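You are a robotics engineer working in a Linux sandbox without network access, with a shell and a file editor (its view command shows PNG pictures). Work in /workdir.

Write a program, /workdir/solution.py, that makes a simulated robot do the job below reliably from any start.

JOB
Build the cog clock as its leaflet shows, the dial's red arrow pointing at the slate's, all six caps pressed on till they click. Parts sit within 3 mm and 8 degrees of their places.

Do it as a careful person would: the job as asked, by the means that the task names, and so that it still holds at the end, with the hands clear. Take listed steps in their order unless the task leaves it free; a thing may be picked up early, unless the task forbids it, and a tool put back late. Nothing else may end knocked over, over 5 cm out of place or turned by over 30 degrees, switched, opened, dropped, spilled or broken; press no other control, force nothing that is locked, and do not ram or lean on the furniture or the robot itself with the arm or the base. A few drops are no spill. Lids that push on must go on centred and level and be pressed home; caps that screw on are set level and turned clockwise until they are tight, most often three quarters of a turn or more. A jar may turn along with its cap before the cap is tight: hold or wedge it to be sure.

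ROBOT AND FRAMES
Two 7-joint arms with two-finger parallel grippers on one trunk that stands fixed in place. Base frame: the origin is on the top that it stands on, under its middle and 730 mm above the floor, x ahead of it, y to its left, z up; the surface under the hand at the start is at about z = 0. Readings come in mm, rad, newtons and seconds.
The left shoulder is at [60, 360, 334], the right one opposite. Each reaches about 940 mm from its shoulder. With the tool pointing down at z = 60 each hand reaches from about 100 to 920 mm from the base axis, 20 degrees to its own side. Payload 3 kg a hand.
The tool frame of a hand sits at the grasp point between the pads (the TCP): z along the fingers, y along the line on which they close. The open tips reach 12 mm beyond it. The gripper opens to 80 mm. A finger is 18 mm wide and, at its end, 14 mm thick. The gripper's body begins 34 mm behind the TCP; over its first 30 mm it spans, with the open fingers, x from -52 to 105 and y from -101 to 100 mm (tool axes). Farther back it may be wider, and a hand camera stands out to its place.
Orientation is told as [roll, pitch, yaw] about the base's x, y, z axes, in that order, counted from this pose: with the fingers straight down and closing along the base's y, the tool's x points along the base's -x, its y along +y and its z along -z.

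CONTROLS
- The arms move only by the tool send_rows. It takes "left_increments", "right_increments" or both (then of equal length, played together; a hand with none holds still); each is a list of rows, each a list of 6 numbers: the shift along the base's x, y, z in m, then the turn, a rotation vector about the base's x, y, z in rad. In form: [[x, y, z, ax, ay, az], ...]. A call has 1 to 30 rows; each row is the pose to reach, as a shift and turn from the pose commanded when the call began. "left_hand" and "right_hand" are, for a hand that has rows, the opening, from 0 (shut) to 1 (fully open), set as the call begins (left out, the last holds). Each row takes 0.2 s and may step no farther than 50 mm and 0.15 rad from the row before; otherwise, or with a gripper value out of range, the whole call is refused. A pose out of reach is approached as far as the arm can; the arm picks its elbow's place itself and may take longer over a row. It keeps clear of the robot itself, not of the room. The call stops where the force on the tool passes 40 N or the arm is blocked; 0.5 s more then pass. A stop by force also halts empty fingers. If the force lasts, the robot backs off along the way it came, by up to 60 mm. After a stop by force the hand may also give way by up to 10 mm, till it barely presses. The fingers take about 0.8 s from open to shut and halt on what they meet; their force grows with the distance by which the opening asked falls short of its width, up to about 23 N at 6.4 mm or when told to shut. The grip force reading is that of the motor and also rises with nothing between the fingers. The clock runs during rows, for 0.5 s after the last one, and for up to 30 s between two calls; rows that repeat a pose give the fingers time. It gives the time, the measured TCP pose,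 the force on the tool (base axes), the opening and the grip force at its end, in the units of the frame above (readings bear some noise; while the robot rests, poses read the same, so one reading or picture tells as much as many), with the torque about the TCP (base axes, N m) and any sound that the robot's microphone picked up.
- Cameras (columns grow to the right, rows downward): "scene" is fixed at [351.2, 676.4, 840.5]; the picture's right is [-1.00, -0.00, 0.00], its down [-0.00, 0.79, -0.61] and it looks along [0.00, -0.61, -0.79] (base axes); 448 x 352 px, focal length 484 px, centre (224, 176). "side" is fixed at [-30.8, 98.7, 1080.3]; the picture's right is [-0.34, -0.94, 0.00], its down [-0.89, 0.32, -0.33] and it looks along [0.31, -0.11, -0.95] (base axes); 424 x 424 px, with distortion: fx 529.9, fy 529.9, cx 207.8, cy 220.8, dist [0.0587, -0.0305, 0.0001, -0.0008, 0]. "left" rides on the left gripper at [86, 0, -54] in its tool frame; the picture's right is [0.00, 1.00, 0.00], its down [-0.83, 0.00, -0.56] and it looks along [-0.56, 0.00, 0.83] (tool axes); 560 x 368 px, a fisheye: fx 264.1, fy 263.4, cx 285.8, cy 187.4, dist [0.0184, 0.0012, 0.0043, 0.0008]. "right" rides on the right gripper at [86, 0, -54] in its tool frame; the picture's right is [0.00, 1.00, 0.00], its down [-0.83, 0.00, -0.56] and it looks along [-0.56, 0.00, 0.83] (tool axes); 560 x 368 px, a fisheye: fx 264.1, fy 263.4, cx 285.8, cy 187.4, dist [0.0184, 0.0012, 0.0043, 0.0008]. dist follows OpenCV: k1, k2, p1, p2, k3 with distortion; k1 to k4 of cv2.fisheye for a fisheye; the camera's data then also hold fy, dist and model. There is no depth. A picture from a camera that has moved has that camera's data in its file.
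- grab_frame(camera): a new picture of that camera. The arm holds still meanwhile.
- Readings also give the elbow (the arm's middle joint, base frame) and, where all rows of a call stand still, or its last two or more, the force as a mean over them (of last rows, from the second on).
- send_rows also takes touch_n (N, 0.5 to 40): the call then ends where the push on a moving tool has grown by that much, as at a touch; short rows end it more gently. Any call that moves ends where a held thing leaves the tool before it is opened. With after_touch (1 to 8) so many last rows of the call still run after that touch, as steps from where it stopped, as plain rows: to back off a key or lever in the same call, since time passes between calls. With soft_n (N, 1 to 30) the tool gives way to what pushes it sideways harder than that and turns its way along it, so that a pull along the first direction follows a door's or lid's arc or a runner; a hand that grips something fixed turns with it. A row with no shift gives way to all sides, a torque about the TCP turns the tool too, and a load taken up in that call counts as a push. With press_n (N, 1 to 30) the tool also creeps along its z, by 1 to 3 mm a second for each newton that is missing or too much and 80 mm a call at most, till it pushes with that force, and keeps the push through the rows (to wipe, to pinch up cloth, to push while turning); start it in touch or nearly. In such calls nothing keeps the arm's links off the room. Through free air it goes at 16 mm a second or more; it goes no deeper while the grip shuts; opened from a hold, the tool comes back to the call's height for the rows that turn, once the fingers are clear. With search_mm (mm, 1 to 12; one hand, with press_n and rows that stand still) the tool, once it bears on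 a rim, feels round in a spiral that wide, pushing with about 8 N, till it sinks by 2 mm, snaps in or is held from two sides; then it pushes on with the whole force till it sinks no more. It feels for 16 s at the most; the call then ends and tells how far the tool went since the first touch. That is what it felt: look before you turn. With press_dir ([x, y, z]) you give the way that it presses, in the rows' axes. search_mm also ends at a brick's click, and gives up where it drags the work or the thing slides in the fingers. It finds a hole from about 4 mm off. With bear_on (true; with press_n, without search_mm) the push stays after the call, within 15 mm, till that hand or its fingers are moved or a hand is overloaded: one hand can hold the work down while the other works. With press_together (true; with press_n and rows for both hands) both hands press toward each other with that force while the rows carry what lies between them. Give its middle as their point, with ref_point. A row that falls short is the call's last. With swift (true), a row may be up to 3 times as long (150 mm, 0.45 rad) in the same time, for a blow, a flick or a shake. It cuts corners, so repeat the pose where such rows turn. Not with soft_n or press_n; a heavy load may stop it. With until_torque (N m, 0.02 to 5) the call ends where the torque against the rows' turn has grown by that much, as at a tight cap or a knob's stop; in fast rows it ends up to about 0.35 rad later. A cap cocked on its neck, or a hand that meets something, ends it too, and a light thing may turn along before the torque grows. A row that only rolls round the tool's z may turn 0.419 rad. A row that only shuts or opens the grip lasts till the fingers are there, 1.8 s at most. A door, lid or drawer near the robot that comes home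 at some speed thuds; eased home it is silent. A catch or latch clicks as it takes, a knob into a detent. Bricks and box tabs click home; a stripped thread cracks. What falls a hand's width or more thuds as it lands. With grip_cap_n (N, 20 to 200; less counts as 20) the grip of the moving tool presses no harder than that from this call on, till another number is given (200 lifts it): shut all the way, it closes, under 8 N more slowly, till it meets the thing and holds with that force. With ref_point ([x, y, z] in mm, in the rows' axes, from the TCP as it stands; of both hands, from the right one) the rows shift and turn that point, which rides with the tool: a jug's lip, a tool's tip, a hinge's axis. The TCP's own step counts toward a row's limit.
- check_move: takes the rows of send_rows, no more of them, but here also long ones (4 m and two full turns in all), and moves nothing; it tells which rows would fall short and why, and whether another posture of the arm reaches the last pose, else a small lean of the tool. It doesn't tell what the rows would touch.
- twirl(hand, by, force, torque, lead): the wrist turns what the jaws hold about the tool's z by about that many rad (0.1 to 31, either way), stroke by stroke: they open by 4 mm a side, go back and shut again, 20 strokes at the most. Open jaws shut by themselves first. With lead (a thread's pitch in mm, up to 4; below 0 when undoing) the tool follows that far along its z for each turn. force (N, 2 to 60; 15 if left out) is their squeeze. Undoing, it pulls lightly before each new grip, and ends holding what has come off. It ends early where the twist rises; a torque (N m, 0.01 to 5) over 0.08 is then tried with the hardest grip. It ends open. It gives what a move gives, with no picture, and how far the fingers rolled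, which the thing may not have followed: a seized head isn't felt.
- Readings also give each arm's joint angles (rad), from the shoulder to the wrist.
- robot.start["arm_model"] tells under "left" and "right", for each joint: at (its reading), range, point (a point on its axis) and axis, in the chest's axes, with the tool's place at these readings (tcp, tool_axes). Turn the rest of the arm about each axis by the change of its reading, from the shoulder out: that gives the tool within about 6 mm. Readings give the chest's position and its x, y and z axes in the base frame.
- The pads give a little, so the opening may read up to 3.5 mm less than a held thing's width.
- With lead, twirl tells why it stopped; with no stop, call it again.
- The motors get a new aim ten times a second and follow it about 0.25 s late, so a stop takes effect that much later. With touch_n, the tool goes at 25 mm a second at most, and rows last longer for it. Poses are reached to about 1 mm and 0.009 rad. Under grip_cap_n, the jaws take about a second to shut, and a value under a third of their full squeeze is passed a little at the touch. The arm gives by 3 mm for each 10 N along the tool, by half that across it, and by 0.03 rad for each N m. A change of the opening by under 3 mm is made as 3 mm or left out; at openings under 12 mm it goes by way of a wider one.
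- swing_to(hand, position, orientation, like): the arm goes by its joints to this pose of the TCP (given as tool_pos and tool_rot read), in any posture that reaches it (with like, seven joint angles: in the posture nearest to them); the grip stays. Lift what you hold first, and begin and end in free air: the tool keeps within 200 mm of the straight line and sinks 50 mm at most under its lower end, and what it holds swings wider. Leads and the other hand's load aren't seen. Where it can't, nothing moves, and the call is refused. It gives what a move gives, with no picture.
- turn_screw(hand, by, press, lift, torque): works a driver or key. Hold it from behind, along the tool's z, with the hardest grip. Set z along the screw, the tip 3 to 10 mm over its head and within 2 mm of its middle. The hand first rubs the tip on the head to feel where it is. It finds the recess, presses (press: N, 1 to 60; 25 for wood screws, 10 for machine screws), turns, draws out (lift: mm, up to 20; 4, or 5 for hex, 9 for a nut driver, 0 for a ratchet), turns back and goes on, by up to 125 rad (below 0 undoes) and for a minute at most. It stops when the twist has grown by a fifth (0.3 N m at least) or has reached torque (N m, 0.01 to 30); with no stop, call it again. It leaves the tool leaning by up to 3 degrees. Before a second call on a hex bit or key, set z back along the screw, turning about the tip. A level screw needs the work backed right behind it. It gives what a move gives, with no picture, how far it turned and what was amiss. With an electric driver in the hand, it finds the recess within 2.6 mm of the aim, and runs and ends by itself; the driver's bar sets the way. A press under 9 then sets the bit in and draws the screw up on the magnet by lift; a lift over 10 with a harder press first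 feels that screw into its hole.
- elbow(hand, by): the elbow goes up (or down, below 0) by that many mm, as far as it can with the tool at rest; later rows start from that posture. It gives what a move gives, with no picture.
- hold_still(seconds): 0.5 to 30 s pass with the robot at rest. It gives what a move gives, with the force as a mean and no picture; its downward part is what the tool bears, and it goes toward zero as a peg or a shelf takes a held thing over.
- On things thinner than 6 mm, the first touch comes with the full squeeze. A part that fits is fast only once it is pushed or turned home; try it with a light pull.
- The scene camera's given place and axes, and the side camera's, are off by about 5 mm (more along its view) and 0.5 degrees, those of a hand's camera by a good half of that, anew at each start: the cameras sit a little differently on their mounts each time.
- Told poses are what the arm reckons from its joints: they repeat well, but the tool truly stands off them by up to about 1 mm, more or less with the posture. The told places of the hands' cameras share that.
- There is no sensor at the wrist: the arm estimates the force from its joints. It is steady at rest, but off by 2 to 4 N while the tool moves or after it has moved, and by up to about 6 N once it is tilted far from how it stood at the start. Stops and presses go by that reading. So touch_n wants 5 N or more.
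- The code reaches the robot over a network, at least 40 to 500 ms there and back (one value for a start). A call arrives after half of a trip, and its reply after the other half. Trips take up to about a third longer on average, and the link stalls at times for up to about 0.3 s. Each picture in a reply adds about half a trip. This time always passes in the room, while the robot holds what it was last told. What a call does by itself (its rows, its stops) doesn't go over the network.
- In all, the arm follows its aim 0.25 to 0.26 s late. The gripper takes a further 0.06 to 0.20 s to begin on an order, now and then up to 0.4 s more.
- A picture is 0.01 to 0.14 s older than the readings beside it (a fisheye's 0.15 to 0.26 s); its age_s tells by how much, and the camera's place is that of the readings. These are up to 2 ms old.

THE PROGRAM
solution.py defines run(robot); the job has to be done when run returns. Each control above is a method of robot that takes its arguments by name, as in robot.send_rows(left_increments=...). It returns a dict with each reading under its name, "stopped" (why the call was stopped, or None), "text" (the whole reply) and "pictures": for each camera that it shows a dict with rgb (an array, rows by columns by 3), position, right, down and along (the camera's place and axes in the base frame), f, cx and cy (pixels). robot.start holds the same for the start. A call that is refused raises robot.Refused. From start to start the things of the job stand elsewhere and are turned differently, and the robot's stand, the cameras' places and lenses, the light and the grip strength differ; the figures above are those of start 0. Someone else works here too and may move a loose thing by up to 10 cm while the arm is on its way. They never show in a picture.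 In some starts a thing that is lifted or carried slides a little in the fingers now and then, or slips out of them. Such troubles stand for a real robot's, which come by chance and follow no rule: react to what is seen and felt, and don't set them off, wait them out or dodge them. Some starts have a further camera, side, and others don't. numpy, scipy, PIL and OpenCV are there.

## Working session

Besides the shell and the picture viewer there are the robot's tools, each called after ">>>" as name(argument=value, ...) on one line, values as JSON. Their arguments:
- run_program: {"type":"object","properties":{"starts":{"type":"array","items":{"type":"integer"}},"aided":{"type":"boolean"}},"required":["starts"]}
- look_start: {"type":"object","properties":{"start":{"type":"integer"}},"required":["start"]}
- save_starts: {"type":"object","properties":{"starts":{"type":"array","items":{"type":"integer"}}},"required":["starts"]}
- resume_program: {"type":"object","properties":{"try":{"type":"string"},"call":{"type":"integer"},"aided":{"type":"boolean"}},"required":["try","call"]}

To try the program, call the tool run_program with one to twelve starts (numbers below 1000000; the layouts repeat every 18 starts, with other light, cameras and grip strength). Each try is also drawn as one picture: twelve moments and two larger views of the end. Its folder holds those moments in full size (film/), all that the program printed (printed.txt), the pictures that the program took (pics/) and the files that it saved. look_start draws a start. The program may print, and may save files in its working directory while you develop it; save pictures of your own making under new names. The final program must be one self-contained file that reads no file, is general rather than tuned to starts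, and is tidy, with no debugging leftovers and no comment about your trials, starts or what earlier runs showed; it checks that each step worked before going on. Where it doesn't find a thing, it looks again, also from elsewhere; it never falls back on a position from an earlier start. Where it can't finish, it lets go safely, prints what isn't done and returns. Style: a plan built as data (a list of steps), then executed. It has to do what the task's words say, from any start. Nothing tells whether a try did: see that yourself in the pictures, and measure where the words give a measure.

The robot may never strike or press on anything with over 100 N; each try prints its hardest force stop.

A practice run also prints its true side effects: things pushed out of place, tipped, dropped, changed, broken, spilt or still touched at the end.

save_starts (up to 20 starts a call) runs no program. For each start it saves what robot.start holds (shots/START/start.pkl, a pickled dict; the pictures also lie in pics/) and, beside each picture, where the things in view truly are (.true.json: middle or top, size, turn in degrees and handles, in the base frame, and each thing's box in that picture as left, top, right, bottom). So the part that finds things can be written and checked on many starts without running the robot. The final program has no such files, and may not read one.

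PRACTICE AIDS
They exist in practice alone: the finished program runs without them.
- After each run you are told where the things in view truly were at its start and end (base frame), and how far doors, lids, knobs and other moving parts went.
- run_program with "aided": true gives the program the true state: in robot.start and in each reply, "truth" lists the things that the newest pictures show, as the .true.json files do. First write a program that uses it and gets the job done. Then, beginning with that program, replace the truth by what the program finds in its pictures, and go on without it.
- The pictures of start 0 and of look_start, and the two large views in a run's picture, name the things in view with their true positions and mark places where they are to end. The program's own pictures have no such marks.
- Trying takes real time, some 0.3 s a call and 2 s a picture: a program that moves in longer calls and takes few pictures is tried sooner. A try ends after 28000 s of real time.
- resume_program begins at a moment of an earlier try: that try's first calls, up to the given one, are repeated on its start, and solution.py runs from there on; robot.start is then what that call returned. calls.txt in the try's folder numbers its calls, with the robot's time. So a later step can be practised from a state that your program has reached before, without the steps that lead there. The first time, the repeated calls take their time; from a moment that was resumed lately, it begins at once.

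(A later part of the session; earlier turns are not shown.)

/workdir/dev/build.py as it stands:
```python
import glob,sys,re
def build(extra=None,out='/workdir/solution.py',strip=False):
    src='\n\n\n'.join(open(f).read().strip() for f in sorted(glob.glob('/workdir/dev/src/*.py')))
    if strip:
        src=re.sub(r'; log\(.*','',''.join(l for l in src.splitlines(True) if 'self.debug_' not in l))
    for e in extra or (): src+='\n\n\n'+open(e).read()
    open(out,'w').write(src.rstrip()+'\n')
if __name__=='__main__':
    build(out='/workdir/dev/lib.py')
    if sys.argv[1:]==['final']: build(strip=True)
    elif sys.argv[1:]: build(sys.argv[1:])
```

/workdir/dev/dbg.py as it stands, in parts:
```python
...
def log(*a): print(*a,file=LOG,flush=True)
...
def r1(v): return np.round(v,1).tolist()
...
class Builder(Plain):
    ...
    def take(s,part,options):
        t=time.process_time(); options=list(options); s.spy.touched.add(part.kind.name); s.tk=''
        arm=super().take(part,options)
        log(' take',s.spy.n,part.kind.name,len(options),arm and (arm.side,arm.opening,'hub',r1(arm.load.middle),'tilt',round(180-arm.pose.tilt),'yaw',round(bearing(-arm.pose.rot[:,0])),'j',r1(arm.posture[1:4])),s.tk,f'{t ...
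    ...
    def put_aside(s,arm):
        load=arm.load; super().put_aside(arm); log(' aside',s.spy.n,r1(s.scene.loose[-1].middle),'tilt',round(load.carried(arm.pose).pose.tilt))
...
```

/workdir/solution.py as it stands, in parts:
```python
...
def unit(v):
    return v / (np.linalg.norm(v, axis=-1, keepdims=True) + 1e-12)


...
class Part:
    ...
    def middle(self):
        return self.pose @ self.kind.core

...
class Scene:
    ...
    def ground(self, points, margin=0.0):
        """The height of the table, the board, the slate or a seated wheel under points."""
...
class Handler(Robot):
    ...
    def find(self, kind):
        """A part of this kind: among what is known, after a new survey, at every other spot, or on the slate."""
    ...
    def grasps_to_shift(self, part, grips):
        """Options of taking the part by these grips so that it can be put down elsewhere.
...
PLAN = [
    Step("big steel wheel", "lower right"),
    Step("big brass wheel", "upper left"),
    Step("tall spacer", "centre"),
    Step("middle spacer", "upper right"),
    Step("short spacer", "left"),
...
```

```bash
cd /workdir && cat dev/src/40_linkage.py; cat dev/x_tip.py; cat dev/x_near.py
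```

```text
# ---------------------------------------------------------------- the arms

SIDES = {"left": 1, "right": -1}
CLICK = "snap"
SHUT = 5.0


class Linkage:
    """The joints of one arm. Methods take a stack of postures, one row of seven angles each."""

    REST = np.array([0, 0.2, 0, 2.3, 0, 0.65, 0])
    RADII = np.array([58, 58, 62, 50, 58, 52, 58, 50])
    ELBOW_REACH = 400.0

    def __init__(self, model, chest):
        self.zero, self.limits = np.array(model["at"]), np.array(model["range"])
        self.points, self.axes = chest @ model["point"], unit(np.array(model["axis"])) @ chest.rot.T
        self.tool = chest @ Pose(model["tcp"], Rotation.from_matrix(np.array(model["tool_axes"]).T).as_matrix())

    def chain(self, postures):
        """The joints' points and axes, and the tool's position and rotation."""
        rot, shift = np.tile(np.eye(3), (len(postures), 1, 1)), np.zeros((len(postures), 3))
        points, axes = [], []
        for point, axis, change in zip(self.points, self.axes, (postures - self.zero).T):
            points.append(rot @ point + shift)
            axes.append(rot @ axis)
            rot = rot @ Rotation.from_rotvec(np.outer(change, axis)).as_matrix()
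            shift = points[-1] - rot @ point
        return np.stack(points, 1), np.stack(axes, 1), rot @ self.tool.pos + shift, rot @ self.tool.rot

    def poses(self, postures):
        return [Pose(*pair) for pair in zip(*self.chain(postures)[2:])]

    def nearer(self, postures, pos, rot, bias):
        """The postures after a step toward the tool's aims, as near to the bias as it can be, and how far off they were."""
        points, axes, tip, now = self.chain(postures)
        error = np.c_[(pos - tip) / 300, Rotation.from_matrix(rot @ now.transpose(0, 2, 1)).as_rotvec()]
        slope = np.concatenate([np.cross(axes, tip[:, None] - points) / 300, axes], 2)
        inverse = slope @ np.linalg.inv(slope.transpose(0, 2, 1) @ slope + 2e-3 * np.eye(6))
        step = bias + np.einsum("nij,nj->ni", inverse, error - np.einsum("nij,ni->nj", slope, bias))
        return np.clip(postures + np.clip(step, -0.4, 0.4), *self.limits.T), np.linalg.norm(error, axis=1)

    def solve(self, poses):
        """Elbow-up postures for the tool poses, and how far each stays from the joints' limits (below 0: out of reach)."""
        pos, rot = np.array([p.pos for p in poses]), np.array([p.rot for p in poses])
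        wrist = pos - 207 * rot[:, :, 2] - self.points[0]
        postures = np.tile(self.REST, (len(poses), 1))
        postures[:, 0] = np.sign(self.axes[0, 2]) * np.arctan2(wrist[:, 1], wrist[:, 0])
        _, axes, _, now = self.chain(postures)
        twist = (Rotation.from_matrix(rot @ now.transpose(0, 2, 1)).as_rotvec() * axes[:, 6]).sum(1)
        middle = self.limits[6].mean()
        postures[:, 6] = middle + wrap(twist - middle, 2 * np.pi)
        for round_ in range(25):
            postures, error = self.nearer(postures, pos, rot, -0.3 * postures * [0, 0, round_ < 18, 0, 0, 0, 0])
        return postures, np.where(error < 0.005, self.slack(postures), -1)

    def track(self, posture, poses):
        """The postures passed as the arm follows rows from a posture: it turns its joints as little as it can."""
        postures = [posture[None]]
        for pose in poses:
            halfway, _ = self.nearer(postures[-1], pose.pos, pose.rot, 0 * postures[0])
            postures.append(self.nearer(halfway, pose.pos, pose.rot, 0 * postures[0])[0])
        return np.vstack(postures)

    def slack(self, postures):
        return np.minimum(postures - self.limits[:, 0], self.limits[:, 1] - postures).min(axis=1)

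    def balls(self, postures):
        """The centres of balls of RADII that cover the arm from the elbow to the hand."""
        points, axes, tip, rot = self.chain(postures)
        elbow, wrist, hinge, aside, ahead = points[:, 3], points[:, 5], axes[:, 3], axes[:, 5], rot[:, :, 2]
        forearm = axes[:, 4] * ((elbow - wrist) * axes[:, 4]).sum(axis=1, keepdims=True)
        return np.stack([elbow - 55 * hinge, elbow + 55 * hinge, wrist + 0.68 * forearm, wrist + 0.33 * forearm + 60 * aside,
                         wrist, wrist + 80 * aside, tip - 235 * ahead, tip - 150 * ahead], 1)


def in_steps(start, poses, shift, degrees):
    """The way from the start through the poses, in steps no longer than given."""
    steps = []
    for before, pose in zip([start, *poses], poses):
        count = int(max(np.divide(before.gap(pose), (shift, degrees))) + 0.999)
        steps += [before.toward(pose, (i + 1) / count) for i in range(count)]
    return steps


class Arm:
    """One arm with its hand and camera.

    The aim is the pose last commanded, the load is in the tool's frame, and the retreat is the way out of a tight place.
    """

    def __init__(self, robot, side):
        self.robot, self.side, start = robot, side, robot.start
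        self.linkage = Linkage(start["arm_model"][side], Pose(start["chest position"], np.transpose(start["chest axes"])))
        self.load, self.retreat, self.sounds = None, [], ""
        self.mount, self.board_tint = None, np.zeros(2, np.float32)
        self.note(start)

    def note(self, reply):
        lean = Rotation.from_euler("xyz", reply[self.side + "_tool_rot"]).as_matrix()
        self.aim = self.pose = Pose(reply[self.side + "_tool_pos"], lean @ TOOL_DOWN)
        self.posture, self.opening = np.array(reply[self.side + "_joint angles"]), reply[self.side + "_gripper_width"]
        self.sounds += reply.get("text", "").partition("heard")[2].partition("\n")[0]
        if self.load and self.opening < SHUT:
            part, self.load = self.load.carried(self.pose), None
            raise Slip(part)

    def rows(self, poses):
        rows, before = [], np.zeros(3)
        for pose in poses:
            spin = rotvec(pose.rot @ self.aim.rot.T)
            before = min(spin, spin - 2 * np.pi * unit(spin), key=lambda choice: np.linalg.norm(choice - before))
            rows.append(np.r_[(pose.pos - self.aim.pos) / 1000, before].tolist())
        return {self.side + "_increments": rows}

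    def reaches(self, poses):
        """The robot's own word on whether the arm can pass through the poses."""
        picks = np.unique(np.linspace(0, len(poses) - 1, 30).round().astype(int))
        try:
            return "fall short" not in self.robot.check_move(**self.rows([poses[i] for i in picks]))["text"]
        except self.robot.Refused:
            return False

    def send(self, poses, **options):
        """Sends one call of rows. Tells whether the hand got to the last pose."""
        try:
            reply = self.robot.send_rows(**self.rows(poses), **options)
        except self.robot.Refused as refusal:
            raise Trouble(f"a move of the {self.side} arm was refused: {refusal}") from None
        self.note(reply)
        if not reply["stopped"] and self.pose.near(poses[-1], 2.5, 1.5):
            self.aim = poses[-1].toward(self.pose, 0.5)
        return not reply["stopped"] and self.pose.near(poses[-1], 6, 3)

    def move(self, poses, stride=40.0, **options):
        """Moves through the poses. Tells whether the way was free."""
        for _ in range(20):
            steps = in_steps(self.aim, poses, stride, 7.5) + poses[-1:]
            if not self.send(steps[:30], **options):
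                return False
            if not (poses := steps[30:]):
                return True
        return False

    def follow(self, *ways):
        for way in ways:
            if not all(self.aim.near(pose, 1, 0.5) for pose in way) and not self.move(way):
                raise Trouble(f"the {self.side} arm was stopped on its way")

    def settle(self, pose):
        """Goes to the pose, and makes up for what the joints fall short by."""
        self.move([pose], stride=10)
        for _ in range(2):
            if np.linalg.norm((self.pose.pos - pose.pos)[:2]) > 0.25:
                self.aim = self.pose
                self.send([pose] * 2)

    def sink(self, height, force, stride):
        """Lowers the hand to the height, or till it meets the force. Returns how far above that height it ends."""
        self.move([Pose([*self.aim.pos[:2], height], self.aim.rot)], stride, touch_n=force)
        return self.pose.pos[2] - height

    def bear_down(self, force):
        """Pushes down with the force and keeps the push up, so that what snaps in also goes all the way home."""
        self.send([self.aim] * 10, press_n=force, press_dir=[0, 0, -1])

    def lift(self, height):
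        """Raises the hand to the height, or as near to it as the joints go freely."""
        way = in_steps(self.aim, [Pose([*self.aim.pos[:2], height], self.aim.rot)], 3, 90)
        if free := list(compress(way, np.cumprod(self.linkage.slack(self.linkage.track(self.posture, way)[1:]) > 0.01))):
            self.move(free[-1:], stride=12)

    def swing_to(self, pose, like=None, tries=1):
        """Goes by the joints, through free air, to the pose: elbow up, or like a given posture. Tells whether the robot would.

        Its search for a way round its own body does not succeed every time.
        """
        lean = Rotation.from_matrix(pose.rot @ TOOL_DOWN).as_euler("xyz")
        like = self.linkage.solve([pose])[0][0] if like is None else like
        order = dict(hand=self.side, position=pose.pos.tolist(), orientation=lean.tolist(), like=like.tolist())
        for _ in range(tries):
            with suppress(self.robot.Refused):
                reply = self.robot.swing_to(**order)
                self.note(reply)
                if reply["stopped"]:
                    raise Trouble(f"the {self.side} arm was stopped on its way")
                return True
        return False

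    def grip(self, opening):
        self.send([self.aim] * 3, **{self.side + "_hand": opening / 80})

    def let_go(self, opening):
        self.load = None
        self.grip(opening)

    def look(self):
        picture = self.robot.grab_frame(camera=self.side)["pictures"][self.side]
        self.mount = self.mount or find_mount(picture, self.opening)
        view = View(picture, self.opening, self.mount)
        view.tint -= self.board_tint
        return view




PLAN[:] = [PLAN[2], PLAN[4], PLAN[9 - 9], PLAN[9], *PLAN[14:]]
Sound = Builder
class Builder(Sound):
    seats = {}
    def seat(s, arm, step):
        s.seats[step] = s.seats.get(step, 0) + 1; s.aims = 0
        return super().seat(arm, step)
    def take_aim(s, arm, step, knocked):
        end = super().take_aim(arm, step, knocked); s.aims += 1
        off = {1: 2.8, 2: -2.8}.get(s.seats[step], 0) if s.aims == 1 else {1: 1.6}.get(s.seats[step], 0) if s.aims == 2 else 0
        log("  OFF", off)
        return end.shifted(unit(end.rot[:, 0] * (X + Y)) * off)
def run(robot):
    b=Builder(robot); b.step=PLAN[0]; b.draw_back(); b.take_stock()
    near=lambda t: t.middle[0]<125 or (t.middle[0]<190 and abs(t.middle[1])>235)
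    for t in sorted([t for t in b.scene.loose if near(t)],key=lambda t:-t.middle[0]):
        log('STEP',b.spy.n,[k.name for k in t.kinds],r1(t.middle),f't {b.spy.t:.0f} cpu {time.process_time():.0f}')
        try:
            if t not in b.scene.loose: continue
            p=t if isinstance(t,Part) else b.examine(t,t.kinds)
            if p and not b.shift(p): log('  NOWAY')
        except Trouble as e:
            log('  TROUBLE',e)
            try: b.clear_hand()
            except Trouble as e: log('  TROUBLE2',e)
    b.retire()
```

```bash
cd /workdir && cat > dev/x_hidden.py <<'EOF'


PLAN[:] = [PLAN[0], PLAN[9]]
Sound = Builder
class Builder(Sound):
    target = None
    def free_places(s, kind, near):
        if s.target is not None and not getattr(s, "placed", False):
            return [(0, s.target.pose.pos * (X + Y) + 20.5 * d + Z * s.scene.ground(s.target.middle[None])[0]) for d in (Y, -Y, X, -X)]
        return super().free_places(kind, near)
    def grasps_to_seat(s, part, step):
        for cost, pose, plan in super().grasps_to_seat(part, step):
            yield cost + (200 * (1 - abs(pose.rot[:, 1] @ s.along)) if s.target is not None else 0), pose, plan
    def carry_out(s, step):
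        if step.part == "cap":
            s.step = step
            a = s.find(step.kind); s.scene.loose.remove(a)
            b = s.find(step.kind); s.scene.loose.append(a)
            arm = s.take(b, s.grasps_to_shift(b, steady_holds))
            s.target = a
            s.put_aside(arm); s.placed = True
            hidden = s.scene.loose.pop()
            s.along = unit((hidden.middle - a.middle) * (X + Y))
            log("HIDDEN", r1(hidden.middle), "beside", r1(a.middle))
        super().carry_out(step)
EOF
python dev/build.py dev/dbg.py dev/x_hidden.py && python -c "import ast;ast.parse(open('solution.py').read())"; cat dev/src/60_room.py
```

```text
# ---------------------------------------------------------------- keeping clear

ALOFT = 160.0
OPENING = 27
SLACK = 0.02
GATES = {side: Pose([410, 200 * sign, 230], TOOL_DOWN) for side, sign in SIDES.items()}
PARKED = {side: Pose([340, 390 * sign, 430], TOOL_DOWN) for side, sign in SIDES.items()}


def hand_boxes(opening, berth=0.0):
    """The fingers and the body of the hand, the body widened by the berth."""
    return np.array(finger_boxes(opening) + [(low - berth * (X + Y), high + berth * (X + Y)) for low, high in BODY_BOXES])


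def boxes_gaps(boxes, points):
    """How far each point lies outside all of the boxes."""
    beyond = np.maximum(boxes[:, 0] - points[:, None], points[:, None] - boxes[:, 1])
    return (np.linalg.norm(np.maximum(beyond, 0), axis=-1) + np.minimum(beyond.max(axis=-1), 0)).min(axis=1)


def box_points(boxes, spacing):
    """Points along the edges of boxes."""
    points = []
    for low, high in boxes:
        lattice = np.array(list(product(*(np.linspace(a, b, int((b - a) / spacing) + 2) for a, b in zip(low, high)))))
        points.append(lattice[((lattice == low) | (lattice == high)).sum(axis=1) >= 2])
    return np.vstack(points)


@cache
def hand_points(opening):
    return box_points(hand_boxes(opening), 45)


def placed(poses, points):
    """The points as each of the poses carries them."""
    return np.einsum("nij,kj->nki", [pose.rot for pose in poses], points) + np.array([pose.pos for pose in poses])[:, None]


def solids_gap(solids, points):
    return np.min([solid.distance(pose.inv @ points) for solid, pose in solids], axis=0)


def outline_points(pose, half):
    corners = np.c_[half * [[1, 1], [-1, 1], [-1, -1], [1, -1]], [0] * 4]
    sides = zip(corners, np.roll(corners, 1, axis=0))
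    return pose @ np.vstack([np.linspace(a, b, int(np.linalg.norm(b - a) / 6)) for a, b in sides])


class Room:
    """What a hand has to keep clear of: the ground, walls and leaflet, and things as points with margins."""

    def __init__(self, scene, aim=None, ignored=None):
        self.ground = scene.ground
        face = np.array([-np.sin(np.radians(LEAFLET_LEAN)), 0, np.cos(np.radians(LEAFLET_LEAN))])
        low, high = scene.leaflet_span
        leaflet = Solid([face, Z, -Y, Y], [6 * face, LEAFLET_TOP * Z, (low - 10) * Y, (high + 10) * Y])
        walls = [Solid([Y], [scene.table_low[1] * Y]), Solid([-X], [scene.table_high[0] * X])]
        self.solids = [(leaflet, scene.leaflet)] + [(wall, scene.board) for wall in walls]
        pins = np.vstack([np.linspace([x, y, 0], [x, y, height], height // 4) for x, y, height in PINS.values()])
        clouds = [(outline_points(scene.board, scene.board_half + 1), 0), (outline_points(scene.slate, SLATE_HALF + 1), 0),
                  (scene.slate @ (pins - 2.5 * Z), 2.5), *((part.hull, 0) for part in scene.built),
                  *((thing.hull, 0 if thing is aim else 1.5) for thing in scene.loose if thing is not ignored)]
        self.points = np.vstack([points for points, _ in clouds])
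        self.margins = np.concatenate([[margin] * len(points) for points, margin in clouds])

    def floor_gaps(self, poses, points):
        """For each pose: how far the points that it carries stay above the ground."""
        points = placed(poses, points)
        return (points[..., 2] - self.ground(points, 1.5)).min(axis=1)

    def wall_gaps(self, poses, balls):
        """For each pose: how far the hand and the arm's balls stay from the walls and the leaflet; fingers may come nearer."""
        hand = (solids_gap(self.solids, placed(poses, hand_points(80))) + 12 * (hand_points(80)[:, 2] > -30)).min(axis=1)
        return np.minimum(hand, (solids_gap(self.solids, balls) - Linkage.RADII).min(axis=1))

    def arm_gap(self, arm, pose):
        """How far the arm stays from the board and the things, with its hand at the pose."""
        balls = arm.linkage.balls(arm.linkage.solve([pose])[0])[0]
        return np.min(np.minimum(cdist(balls, self.points).min(axis=1), balls[:, 2] - BOARD_TOP) - Linkage.RADII)

    def thing_gap(self, pose, boxes, frame=Pose(), limit=25.0):
        """How far boxes, given in a frame on the tool, stay from the things."""
        points = (pose @ frame).inv @ self.points
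        near = np.all((points > boxes[:, 0].min(axis=0) - limit) & (points < boxes[:, 1].max(axis=0) + limit), axis=1)
        return (boxes_gaps(boxes, points[near]) - self.margins[near]).min(initial=limit)

    def gap(self, poses, opening, load=None):
        """How far the hand, and the load in it, stay from the ground and the things in all of these poses."""
        boxes = hand_boxes(opening, 4)
        gaps = [self.floor_gaps(poses, hand_points(opening)).min()] + [self.thing_gap(pose, boxes) for pose in poses]
        if load:
            box = np.array([[load.kind.hull.min(axis=0), load.kind.hull.max(axis=0)]])
            gaps += [self.floor_gaps(poses, load.hull[::5]).min()] + [self.thing_gap(pose, box, load.pose) for pose in poses]
        return min(gaps)

    def clear_way(self, poses, opening, margin, _arm=None):
        """The poses if the hand keeps the margin in all of them, else None."""
        return poses if all(self.gap([pose], opening) > margin for pose in reversed(poses)) else None

    def can_slide(self, part, shift):
        """Whether a small part can slide so far and come no nearer to a thing or an edge."""
        gaps = cdist(np.linspace(part.middle, part.middle + shift, 21)[:, :2], self.points[:, :2]).min(axis=1)
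        return gaps.min() >= min(gaps[0] - 0.5, part.kind.hub + 6)

    def space_at(self, point):
        """A measure of how well a hand gets at a part there: by its distance from things and edges, and from what is tall."""
        near = np.linalg.norm((self.points - point)[:, :2], axis=1).min()
        return min(near, 28) + 0.2 * min(solids_gap(ROBOT_BLOCKERS + self.solids, point), 150)

    def passable(self, arm, way):
        """Whether the hand and its load keep well clear of the ground and the things on this way."""
        return self.gap([way[0], *in_steps(way[0], way, 12, 6)], round(arm.opening), arm.load) > 8


def body_gaps(arm, poses, postures):
    """For each pose: how much room the hand and the arm have to spare from the post, the pedestals and the other shoulder.

    Round each pedestal the robot keeps a berth of its own for the hand. The post is drawn too large, so a lack counts less there.
    """
    hand, balls = placed(poses, hand_points(OPENING)), arm.linkage.balls(postures)
    points, radii = np.hstack([hand, balls]), np.r_[[0] * hand.shape[1], Linkage.RADII]
    other = arm.linkage.points[0] * [1, -1, 1]
    shoulder = np.linalg.norm(np.maximum(np.abs(points - other) - 70 * Y, 0), axis=2) - 58 - radii - 14
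    post = solids_gap(POST, points) - radii - 14
    kept = np.interp(hand[..., 2], (10, 45, 150, 200), (88, 101, 101, 90))
    berth = np.hypot(hand[..., 0] - 60, np.abs(hand[..., 1]) - 360) - kept
    return np.hstack([shoulder, np.maximum(post, 0.3 * post), berth, 2 * solids_gap(PEDESTALS, hand) - 14,
                      solids_gap(PEDESTALS, balls[:, 4:]) - Linkage.RADII[4:]]).min(axis=1)


def within_reach(arm, room, postures):
    """Whether the arm, passing these postures, keeps its elbow up and stays off its limits, the robot's body and the walls.

    It may leave a tight place, but not go farther into it.
    """
    poses, slack, swivel = arm.linkage.poses(postures), arm.linkage.slack(postures), np.abs(postures[:, 2])
    body = body_gaps(arm, poses, postures)
    walls = room.wall_gaps(poses, arm.linkage.balls(postures)) if room else [np.inf]
    return (slack.min() >= np.clip(slack[0] - 0.003, 0, SLACK) and swivel.max() < max(0.9, swivel[0] + 0.2)
            and min(body) > min(5, body[0]) - 2 and min(walls) > min(6, walls[0]) - 2)


def strain(arm, room, poses):
    """For each pose: a cost that grows as the arm nears its limits, a straight wrist, the robot or the walls; infinite past them.

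    Reaching round behind the post costs, too.
    """
    postures, slack = arm.linkage.solve(poses)
    body, walls = body_gaps(arm, poses, postures), room.wall_gaps(poses, arm.linkage.balls(postures))
    cost = (np.interp(slack, (0, 0.12, 0.28), (100, 19, 0)) + np.interp(postures[:, 5], (0.2, 0.45), (15, 0))
            + np.interp(body, (-8, 4, 20), (100, 16, 0)) + np.interp(postures[:, 0], (1.5, 1.7), (0, 100))
            + np.maximum(30 - walls, 0))
    return np.where((slack > SLACK) & (body > -8) & (walls > 8), cost, np.inf)


def between(*postures):
    """The postures passed while the joints go evenly from one to the next."""
    return np.vstack([np.linspace(a, b, int(np.abs(b - a).max() / 0.1) + 2) for a, b in zip(postures, postures[1:])])


def crossings(arm, goal):
    """Ways to the goal as the joints would swing: directly, with both ends drawn away from the robot, and by the middle."""
    leave, enter = (pose.shifted(X * max(0, np.interp(pose.pos[1] * SIDES[arm.side], (130, 300), (300, 380)) - pose.pos[0]))
                    for pose in (arm.aim, goal))
    end, first, last, middle = arm.linkage.solve([goal, leave, enter, Pose([400, 100 * SIDES[arm.side], 220], TOOL_DOWN)])[0]
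    first[6] = arm.posture[6] + wrap(first[6] - arm.posture[6], 2 * np.pi)
    middle[6] = (first[6] + last[6]) / 2
    routes = [(arm.aim, [arm.posture, end], goal), (leave, [first, last], enter), (leave, [first, middle, last], enter)]
    for start, via, finish in routes:
        yield [arm.aim, *in_steps(arm.aim, [start, *arm.linkage.poses(between(*via))[1:-1], finish, goal], 50, 10)]


def low_ways(arm, room, goal, then):
    """Free ways to the goal and on, each as low as it can be: up to some height, by a ramp or straight, across, and down."""
    for across, (rise, slope) in product(crossings(arm, goal), ((15, 0.5), (15, 100), (0, 0.3))):
        run = np.cumsum([0] + [np.linalg.norm((b.pos - a.pos)[:2]) for a, b in zip(across, across[1:])])
        line = np.linspace(arm.aim.pos[2], goal.pos[2], len(across))
        ceiling = np.minimum(line[0] + rise + slope * (run + 3), line[-1] + 15 + max(slope, 0.5) * (run[-1] - run + 3))
        for floor in [0] + [height for height in (50, 70, 90, 110, 130, 160, 200, 260) if height > line.min()]:
            way = [Pose([*pose.pos[:2], z], pose.rot) for pose, z in zip(across, np.minimum(np.maximum(line, floor), ceiling))]
            if room is None or room.passable(arm, way):
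                if within_reach(arm, room, arm.linkage.track(arm.posture, in_steps(arm.aim, [*way, goal, *then], 40, 10))):
                    yield way
                    break


def ways_up(arm, room, pose, posture):
    """Free ways from the pose and posture up to where the arm can swing to its gate, each with the posture that it ends in.

    Last come those that leave it to the robot to get round its own post, unless the elbow could meet a wall meanwhile.
    """
    climb, roundabout = max(ALOFT - pose.pos[2], 0), []
    tops = [pose.shifted(share * (GATES[arm.side].pos - pose.pos) * (X + Y) + climb * Z) for share in (0, 0.2, 0.4, 0.6, 0.8)]
    costs, gate = strain(arm, room, tops) + 2 * np.arange(len(tops)), arm.linkage.solve([GATES[arm.side]])[0][0]
    for i, rise in product(np.argsort(costs), (15, 45, ALOFT, 0)):
        start, corner = (pose.shifted(min(height, rise, climb) * Z) for height in (15, ALOFT))
        way = [start, *in_steps(start, [corner, tops[i]], 40, 10)]
        if np.isfinite(costs[i]) and (i or rise == 15):
            postures = arm.linkage.track(posture, way)
            if within_reach(arm, room, postures) and room.passable(arm, way):
                if within_reach(arm, room, between(postures[-1], gate)):
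                    yield way, postures[-1]
                else:
                    roundabout.append((way, postures[-1]))
    if solids_gap(room.solids, arm.linkage.points[1]) > Linkage.ELBOW_REACH:
        yield from roundabout
```

>>> run_program(starts=[623,3,8])

```text
start 623: the program ran to its end; ended at 256 s after 201 calls; force stops 0; side effects: none; picture: runs/051_start623/film.png
truly, at the start (base frame, mm): slate plaque middle [365.0, 0.0, 52.0], turned -90.0 degrees; big brass wheel middle [445.0, 283.0, 18.0], turned 20.0 degrees; copper wheel middle [411.0, 187.0, 18.0], turned 106.0 degrees; short spacer middle [193.0, 174.0, 17.0], turned 23.0 degrees; big steel wheel middle [463.0, -350.0, 18.0], turned 78.0 degrees; teal wheel middle [462.0, -227.0, 18.0], turned -34.0 degrees; short spacer middle [228.0, 403.0, 5.0], turned 171.0 degrees; small brass wheel middle [492.0, 64.0, 18.0], turned -74.0 degrees; middle spacer middle [204.0, 283.0, 22.0], turned 118.0 degrees; tall spacer middle [215.0, 219.0, 27.0], turned 173.0 degrees; clock dial middle [335.0, -292.0, 18.0], turned -90.0 degrees; hour hand middle [203.0, -316.0, 17.0], turned -130.0 degrees; minute hand middle [205.0, -53.0, 17.0], turned -67.0 degrees; pearl cap middle [220.0, 125.0, 18.0], turned 61.0 degrees; pearl cap middle [181.0, -173.0, 6.0], turned 175.0 degrees; pearl cap middle [263.0, 193.0, 18.0], turned 103.0 degrees
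truly, at the end (base frame, mm): slate plaque middle [365.0, 0.0, 52.0], turned -90.0 degrees; big brass wheel middle [445.0, 283.0, 18.0], turned 20.0 degrees; copper wheel middle [411.0, 187.0, 18.0], turned 106.0 degrees; short spacer middle [193.0, 174.0, 17.0], turned 23.0 degrees; big steel wheel middle [331.0, -63.0, 30.0], turned 127.0 degrees; teal wheel middle [462.0, -227.0, 18.0], turned -34.0 degrees; short spacer middle [228.0, 403.0, 5.0], turned 171.0 degrees; small brass wheel middle [492.0, 64.0, 18.0], turned -74.0 degrees; middle spacer middle [204.0, 283.0, 22.0], turned 118.0 degrees; tall spacer middle [215.0, 219.0, 27.0], turned 173.0 degrees; clock dial middle [335.0, -292.0, 18.0], turned -90.0 degrees; hour hand middle [203.0, -316.0, 17.0], turned -130.0 degrees; minute hand middle [205.0, -53.0, 17.0], turned -67.0 degrees; pearl cap middle [331.0, -62.0, 42.0], turned 62.0 degrees; pearl cap middle [181.0, -173.0, 6.0], turned 175.0 degrees; pearl cap middle [199.0, 126.0, 18.0], turned 117.0 degrees
cap: the fingers met something on their way to the cap
cap: the fingers met something on their way to the cap
The clock is built.

start 3: the program ran to its end; ended at 569 s after 411 calls; force stops 0; side effects: none; picture: runs/051_start3/film.png
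truly, at the start (base frame, mm): slate plaque middle [365.0, 0.0, 52.0], turned -90.0 degrees; big brass wheel middle [515.0, 280.0, 18.0], turned 162.0 degrees; copper wheel middle [362.0, 295.0, 18.0], turned -66.0 degrees; short spacer middle [218.0, 334.0, 17.0], turned 16.0 degrees; big steel wheel middle [511.0, -363.0, 18.0], turned -135.0 degrees; teal wheel middle [385.0, -180.0, 18.0], turned 108.0 degrees; short spacer middle [131.0, 146.0, 5.0], turned 149.0 degrees; small brass wheel middle [389.0, 175.0, 18.0], turned 67.0 degrees; middle spacer middle [305.0, 397.0, 10.0], turned 113.0 degrees; tall spacer middle [177.0, 349.0, 15.0], turned -161.0 degrees; clock dial middle [327.0, -335.0, 18.0], turned -95.0 degrees; hour hand middle [230.0, -52.0, 17.0], turned 40.0 degrees; minute hand middle [110.0, -151.0, 5.0], turned -53.0 degrees; pearl cap middle [237.0, 165.0, 18.0], turned -90.0 degrees; pearl cap middle [209.0, -200.0, 18.0], turned 5.0 degrees; pearl cap middle [253.0, 202.0, 18.0], turned 15.0 degrees
truly, at the end (base frame, mm): slate plaque middle [365.0, 0.0, 52.0], turned -90.0 degrees; big brass wheel middle [515.0, 280.0, 18.0], turned 162.0 degrees; copper wheel middle [362.0, 295.0, 18.0], turned -66.0 degrees; short spacer middle [218.0, 334.0, 17.0], turned 16.0 degrees; big steel wheel middle [331.0, -63.0, 30.0], turned -159.0 degrees; teal wheel middle [385.0, -180.0, 18.0], turned 108.0 degrees; short spacer middle [131.0, 146.0, 5.0], turned 149.0 degrees; small brass wheel middle [389.0, 175.0, 18.0], turned 67.0 degrees; middle spacer middle [305.0, 397.0, 10.0], turned 113.0 degrees; tall spacer middle [177.0, 349.0, 15.0], turned -161.0 degrees; clock dial middle [327.0, -335.0, 18.0], turned -95.0 degrees; hour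 hand middle [230.0, -52.0, 17.0], turned 41.0 degrees; minute hand middle [110.0, -151.0, 5.0], turned -53.0 degrees; pearl cap middle [237.0, 165.0, 18.0], turned -90.0 degrees; pearl cap middle [209.0, -200.0, 18.0], turned 5.0 degrees; pearl cap middle [253.0, 202.0, 18.0], turned 15.0 degrees
cap: the fingers met something on their way to the cap
cap: the fingers met something on their way to the cap
cap: the fingers met something on their way to the cap
cap: the fingers met something on their way to the cap
The clock is built.

start 8: the program ran to its end; ended at 322 s after 250 calls; force stops 0; side effects: none; picture: runs/051_start8/film.png
truly, at the start (base frame, mm): slate plaque middle [371.0, 19.0, 52.0], turned -88.0 degrees; big brass wheel middle [423.0, 360.0, 18.0], turned 165.0 degrees; copper wheel middle [380.0, 231.0, 18.0], turned -61.0 degrees; short spacer middle [166.0, 447.0, 5.0], turned 161.0 degrees; big steel wheel middle [385.0, -294.0, 18.0], turned 96.0 degrees; teal wheel middle [499.0, -206.0, 6.0], turned 81.0 degrees; short spacer middle [159.0, 272.0, 17.0], turned -40.0 degrees; small brass wheel middle [302.0, 254.0, 18.0], turned -106.0 degrees; middle spacer middle [161.0, 173.0, 22.0], turned -88.0 degrees; tall spacer middle [91.0, 203.0, 15.0], turned -8.0 degrees; clock dial middle [285.0, -242.0, 18.0], turned -90.0 degrees; hour hand middle [33.0, -218.0, 5.0], turned 47.0 degrees; minute hand middle [181.0, 72.0, 17.0], turned 127.0 degrees; pearl cap middle [37.0, 198.0, 6.0], turned 49.0 degrees; pearl cap middle [173.0, -56.0, 18.0], turned 117.0 degrees; pearl cap middle [5.0, 236.0, 6.0], turned 105.0 degrees
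truly, at the end (base frame, mm): slate plaque middle [371.0, 19.0, 52.0], turned -88.0 degrees; big brass wheel middle [423.0, 360.0, 18.0], turned 165.0 degrees; copper wheel middle [380.0, 231.0, 18.0], turned -61.0 degrees; short spacer middle [166.0, 447.0, 5.0], turned 161.0 degrees; big steel wheel middle [340.0, -44.0, 30.0], turned -16.0 degrees; teal wheel middle [499.0, -206.0, 6.0], turned 81.0 degrees; short spacer middle [159.0, 272.0, 17.0], turned -40.0 degrees; small brass wheel middle [302.0, 254.0, 18.0], turned -106.0 degrees; middle spacer middle [161.0, 173.0, 22.0], turned -87.0 degrees; tall spacer middle [91.0, 203.0, 15.0], turned -8.0 degrees; clock dial middle [285.0, -242.0, 18.0], turned -90.0 degrees; hour hand middle [33.0, -218.0, 5.0], turned 47.0 degrees; minute hand middle [181.0, 72.0, 17.0], turned 127.0 degrees; pearl cap middle [37.0, 198.0, 6.0], turned 49.0 degrees; pearl cap middle [220.0, -112.0, 18.0], turned 136.0 degrees; pearl cap middle [5.0, 236.0, 6.0], turned 105.0 degrees
cap: the fingers met something on their way to the cap
cap: the fingers met something on their way to the cap
cap: the fingers met something on their way to the cap
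The clock is built.
```

```bash
cd /workdir && for s in 3 8 623; do echo == $s; sed -n '/HIDDEN/,$p' runs/051_start$s/log.txt | grep -v "check \|slate\|load" | cut -c1-190 | head -45; done
```

```text
== 3
HIDDEN [231.0, -200.2, 18.1] beside [210.2, -200.6, 18.0]
STEP 127 cap lower right t 195 cpu 27
  # 143 send_rows {'touch_n': 8} [210.0, -199.6, 36.2] F [2.0, -2.5, 0.4] w 26.9 touch 
  # 144 send_rows {'touch_n': 8} [210.0, -199.6, 36.2] F [1.5, -2.0, 0.9] w 26.9 touch 
  TROUBLE the fingers met something on their way to the cap
 examine 165 p22 [210.2, -200.6, 18.0] 10 -> ('cap', [210.4, -199.9, 18.0], 'tilt 0') 1s
  # 181 send_rows {'touch_n': 8} [210.1, -200.5, 36.5] F [1.9, -0.4, 1.3] w 26.9 touch 
  # 182 send_rows {'touch_n': 8} [210.1, -200.6, 36.5] F [2.1, -2.1, -0.5] w 26.9 touch 
  TROUBLE the fingers met something on their way to the cap
 examine 209 p25 [210.4, -199.9, 18.0] 10 -> ('cap', [210.4, -200.5, 18.0], 'tilt 0') 1s
  # 220 send_rows {'touch_n': 8} [209.8, -200.2, 34.7] F [0.7, -1.5, 1.7] w 26.5 touch 
  # 221 send_rows {'touch_n': 8} [209.8, -200.5, 34.4] F [0.3, -1.8, 0.4] w 26.5 touch 
  TROUBLE the fingers met something on their way to the cap
 examine 248 p28 [210.4, -200.5, 18.0] 10 -> ('cap', [210.2, -200.5, 18.0], 'tilt 0') 1s
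  # 259 send_rows {'touch_n': 8} [210.4, -201.4, 35.6] F [1.1, -0.1, -0.1] w 26.5 touch 
  # 260 send_rows {'touch_n': 8} [210.3, -201.2, 35.5] F [1.0, 1.0, 0.9] w 26.5 touch 
  TROUBLE the fingers met something on their way to the cap
 examine 353 p44 [274.4, 321.4, 17.0] 10 -> ('cap', [275.2, 321.9, 18.2], 'tilt 1') 1s
 take 371 cap 96 ('right', 14.8, 'hub', [-0.2, 0.0, 10.1], 'tilt', 13, 'yaw', 72, 'j', [1.0, 0.1, 1.1]) p45 sh0.64 d[-0.5, -0.6] 1s
  # 380 send_rows {'touch_n': 10} [334.5, -61.2, 56.7] F [-1.1, 2.9, 0.0] w 14.8 touch 
  entry 381 True nudge,brink (0, 0) [0.4, -0.2] at [1.0, 1.0] depth 4.4 right
  # 382 send_rows {'touch_n': 8} [334.6, -61.2, 53.7] F [0.4, 1.2, 1.9] w 14.8 touch 
  seated 384 3.8 
  confirm 385 p47 sh0.75 d[-0.0, -0.1, 2.6] dyaw 0.0 tilt 0
  confirm 393 p48 sh0.58 d[0.3, 0.2, 1.6] dyaw 0.0 tilt 0
  # 403 send_rows {'press_n': 14} [333.9, -60.1, 60.6] F [-2.4, -2.0, 13.4] w 0.0  ['heard: snap']
END 411 p48 t 569 cpu 44
== 8
HIDDEN [222.4, -117.6, 18.0] beside [202.1, -117.8, 18.0]
STEP 114 cap lower right t 155 cpu 27
  # 124 send_rows {'touch_n': 8} [205.0, -109.3, 36.5] F [0.5, -0.1, 2.4] w 26.9 touch 
  # 125 send_rows {'touch_n': 8} [204.6, -109.1, 36.3] F [-0.9, 1.0, 0.2] w 26.9 touch 
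  TROUBLE the fingers met something on their way to the cap
 examine 138 p22 [202.1, -117.8, 18.0] 10 -> ('cap', [202.2, -117.8, 18.0], 'tilt 0') 1s
  # 153 send_rows {'touch_n': 8} [200.2, -120.8, 36.1] F [0.9, 0.3, 1.9] w 26.5 touch 
  # 154 send_rows {'touch_n': 8} [200.4, -120.4, 36.1] F [1.1, -0.2, 0.8] w 26.7 touch 
  TROUBLE the fingers met something on their way to the cap
 examine 171 p25 [202.2, -117.8, 18.0] 10 -> ('cap', [202.2, -117.9, 18.0], 'tilt 0') 1s
  # 186 send_rows {'touch_n': 8} [204.5, -120.3, 37.3] F [1.0, 1.9, 4.9] w 26.5 touch 
  # 187 send_rows {'touch_n': 8} [204.5, -120.5, 37.3] F [1.0, 0.8, 4.1] w 26.7 touch 
  TROUBLE the fingers met something on their way to the cap
 examine 204 p28 [202.2, -117.9, 18.0] 10 -> ('cap', [202.1, -117.8, 18.0], 'tilt 0') 1s
 take 221 cap 96 ('left', 14.5, 'hub', [0.0, -0.0, 13.6], 'tilt', 12, 'yaw', -136, 'j', [0.4, 0.0, 2.3]) p29 sh0.66 d[0.2, -1.2] 1s
  entry 231 True nudge,brink (0, 0) [0.1, -0.4] at [-1.1, 0.2] depth 6.4 left
  # 232 send_rows {'touch_n': 8} [337.6, -45.2, 57.0] F [-0.3, 0.3, 0.8] w 14.5 touch 
  seated 234 1.6 
  confirm 235 p31 sh0.57 d[-0.1, 0.1, 0.8] dyaw 0.0 tilt 0
  # 242 send_rows {'press_n': 18} [339.7, -43.4, 60.3] F [-4.8, 4.0, 18.9] w 0.0  ['heard: snap']
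END 250 p31 t 322 cpu 34
== 623
HIDDEN [201.1, 123.6, 18.1] beside [221.2, 124.0, 18.0]
STEP 111 cap lower right t 145 cpu 17
  # 121 send_rows {'touch_n': 8} [220.8, 115.9, 35.5] F [0.4, -2.0, 4.2] w 26.9 touch 
  # 122 send_rows {'touch_n': 8} [220.8, 116.0, 35.3] F [1.5, -1.6, 2.9] w 26.9 touch 
  TROUBLE the fingers met something on their way to the cap
 examine 135 p22 [221.2, 124.0, 18.0] 10 -> ('cap', [220.5, 124.1, 18.0], 'tilt 0') 1s
  # 145 send_rows {'touch_n': 8} [221.0, 115.8, 34.3] F [0.8, -0.1, 3.3] w 26.9 touch 
  # 146 send_rows {'touch_n': 8} [221.0, 115.9, 34.3] F [1.5, -2.9, 3.8] w 26.9 touch 
  TROUBLE the fingers met something on their way to the cap
 examine 155 p25 [220.5, 124.1, 18.0] 10 -> ('cap', [220.7, 123.9, 18.0], 'tilt 0') 1s
 take 167 cap 96 ('left', 14.6, 'hub', [-0.2, 0.0, 11.6], 'tilt', 25, 'yaw', -46, 'j', [0.2, 0.0, 2.8]) p26 sh0.85 d[-0.4, 0.3] 1s
  entry 175 True nudge,brink (0, 0) [-0.1, 0.2] at [0.4, -0.0] depth 4.2 left
  # 176 send_rows {'touch_n': 8} [335.6, -66.9, 54.1] F [1.0, -1.0, 3.7] w 14.6 touch 
  seated 178 1.8 
  confirm 179 p28 sh0.73 d[0.1, 0.1, 2.1] dyaw 0.0 tilt 0
  confirm 187 p29 sh0.59 d[0.0, -0.1, 1.1] dyaw 0.0 tilt 0
  # 193 send_rows {'press_n': 14} [332.4, -63.0, 60.8] F [-2.6, 3.1, 15.0] w 0.0  ['heard: snap']
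END 201 p29 t 256 cpu 22
```

```bash
cd /workdir && python dev/build.py final && cp -r dev/src dev/src_052 && awk 'length>130' solution.py | wc -l; grep -n "debug\|log(\|truth\|open(\|pickle\|TODO\|start [0-9]" solution.py; python - <<'EOF'
import ast,re,collections
src=open('solution.py').read(); t=ast.parse(src)
names=collections.Counter(re.findall(r'[A-Za-z_][A-Za-z_0-9]*',src))
for n in ast.walk(t):
    if isinstance(n,(ast.FunctionDef,ast.ClassDef)) and names[n.name]<2 and not n.name.startswith('__'): print('unused def',n.name)
    if isinstance(n,(ast.Import,ast.ImportFrom)):
        for a in n.names:
            if names[(a.asname or a.name)]<2: print('unused import',a.name)
    if isinstance(n,ast.Name) and isinstance(n.ctx,ast.Store) and names[n.id]<2 and n.id!='_': print('unused name',n.id,n.lineno)
EOF
python -c "import solution; print(len(solution.PLAN))"; sed -n 1,60p solution.py
```

```text
0
394:        logs = np.log(cv2.GaussianBlur(rgb, (0, 0), 0.7) + 4)
18
from contextlib import suppress
from dataclasses import dataclass, replace
from functools import cache, cached_property, partial
from itertools import chain, compress, islice, product

import cv2
import numpy as np
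from scipy.spatial.distance import cdist
from scipy.spatial.transform import Rotation
from scipy.stats import siegelslopes


class Stuck(Exception):
    """The job can't be finished."""


class Trouble(Exception):
    """A step did not go as planned, and may be tried again."""


class Slip(Trouble):
    """A part left the fingers unbidden."""

    def __init__(self, part):
        super().__init__(f"the {part.kind.name} slipped out of the fingers")
        self.part = part


# ---------------------------------------------------------------- geometry

X, Y, Z = np.eye(3)
TOOL_DOWN = np.diag([-1.0, 1.0, -1.0])


def unit(v):
    return v / (np.linalg.norm(v, axis=-1, keepdims=True) + 1e-12)


def turn(axis, degrees):
    return Rotation.from_rotvec(np.radians(degrees) * unit(np.asarray(axis, float))).as_matrix()


def rotvec(rot):
    return Rotation.from_matrix(rot).as_rotvec()


def angle(u, v):
    return np.degrees(np.arccos(np.clip(unit(u) @ unit(v), -1, 1)))


def wrap(degrees, period=360):
    return (degrees + period / 2) % period - period / 2


def bearing(v):
    return np.degrees(np.arctan2(v[1], v[0]))


def swing(u, v):
    """The least rotation that takes direction u to direction v."""
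```

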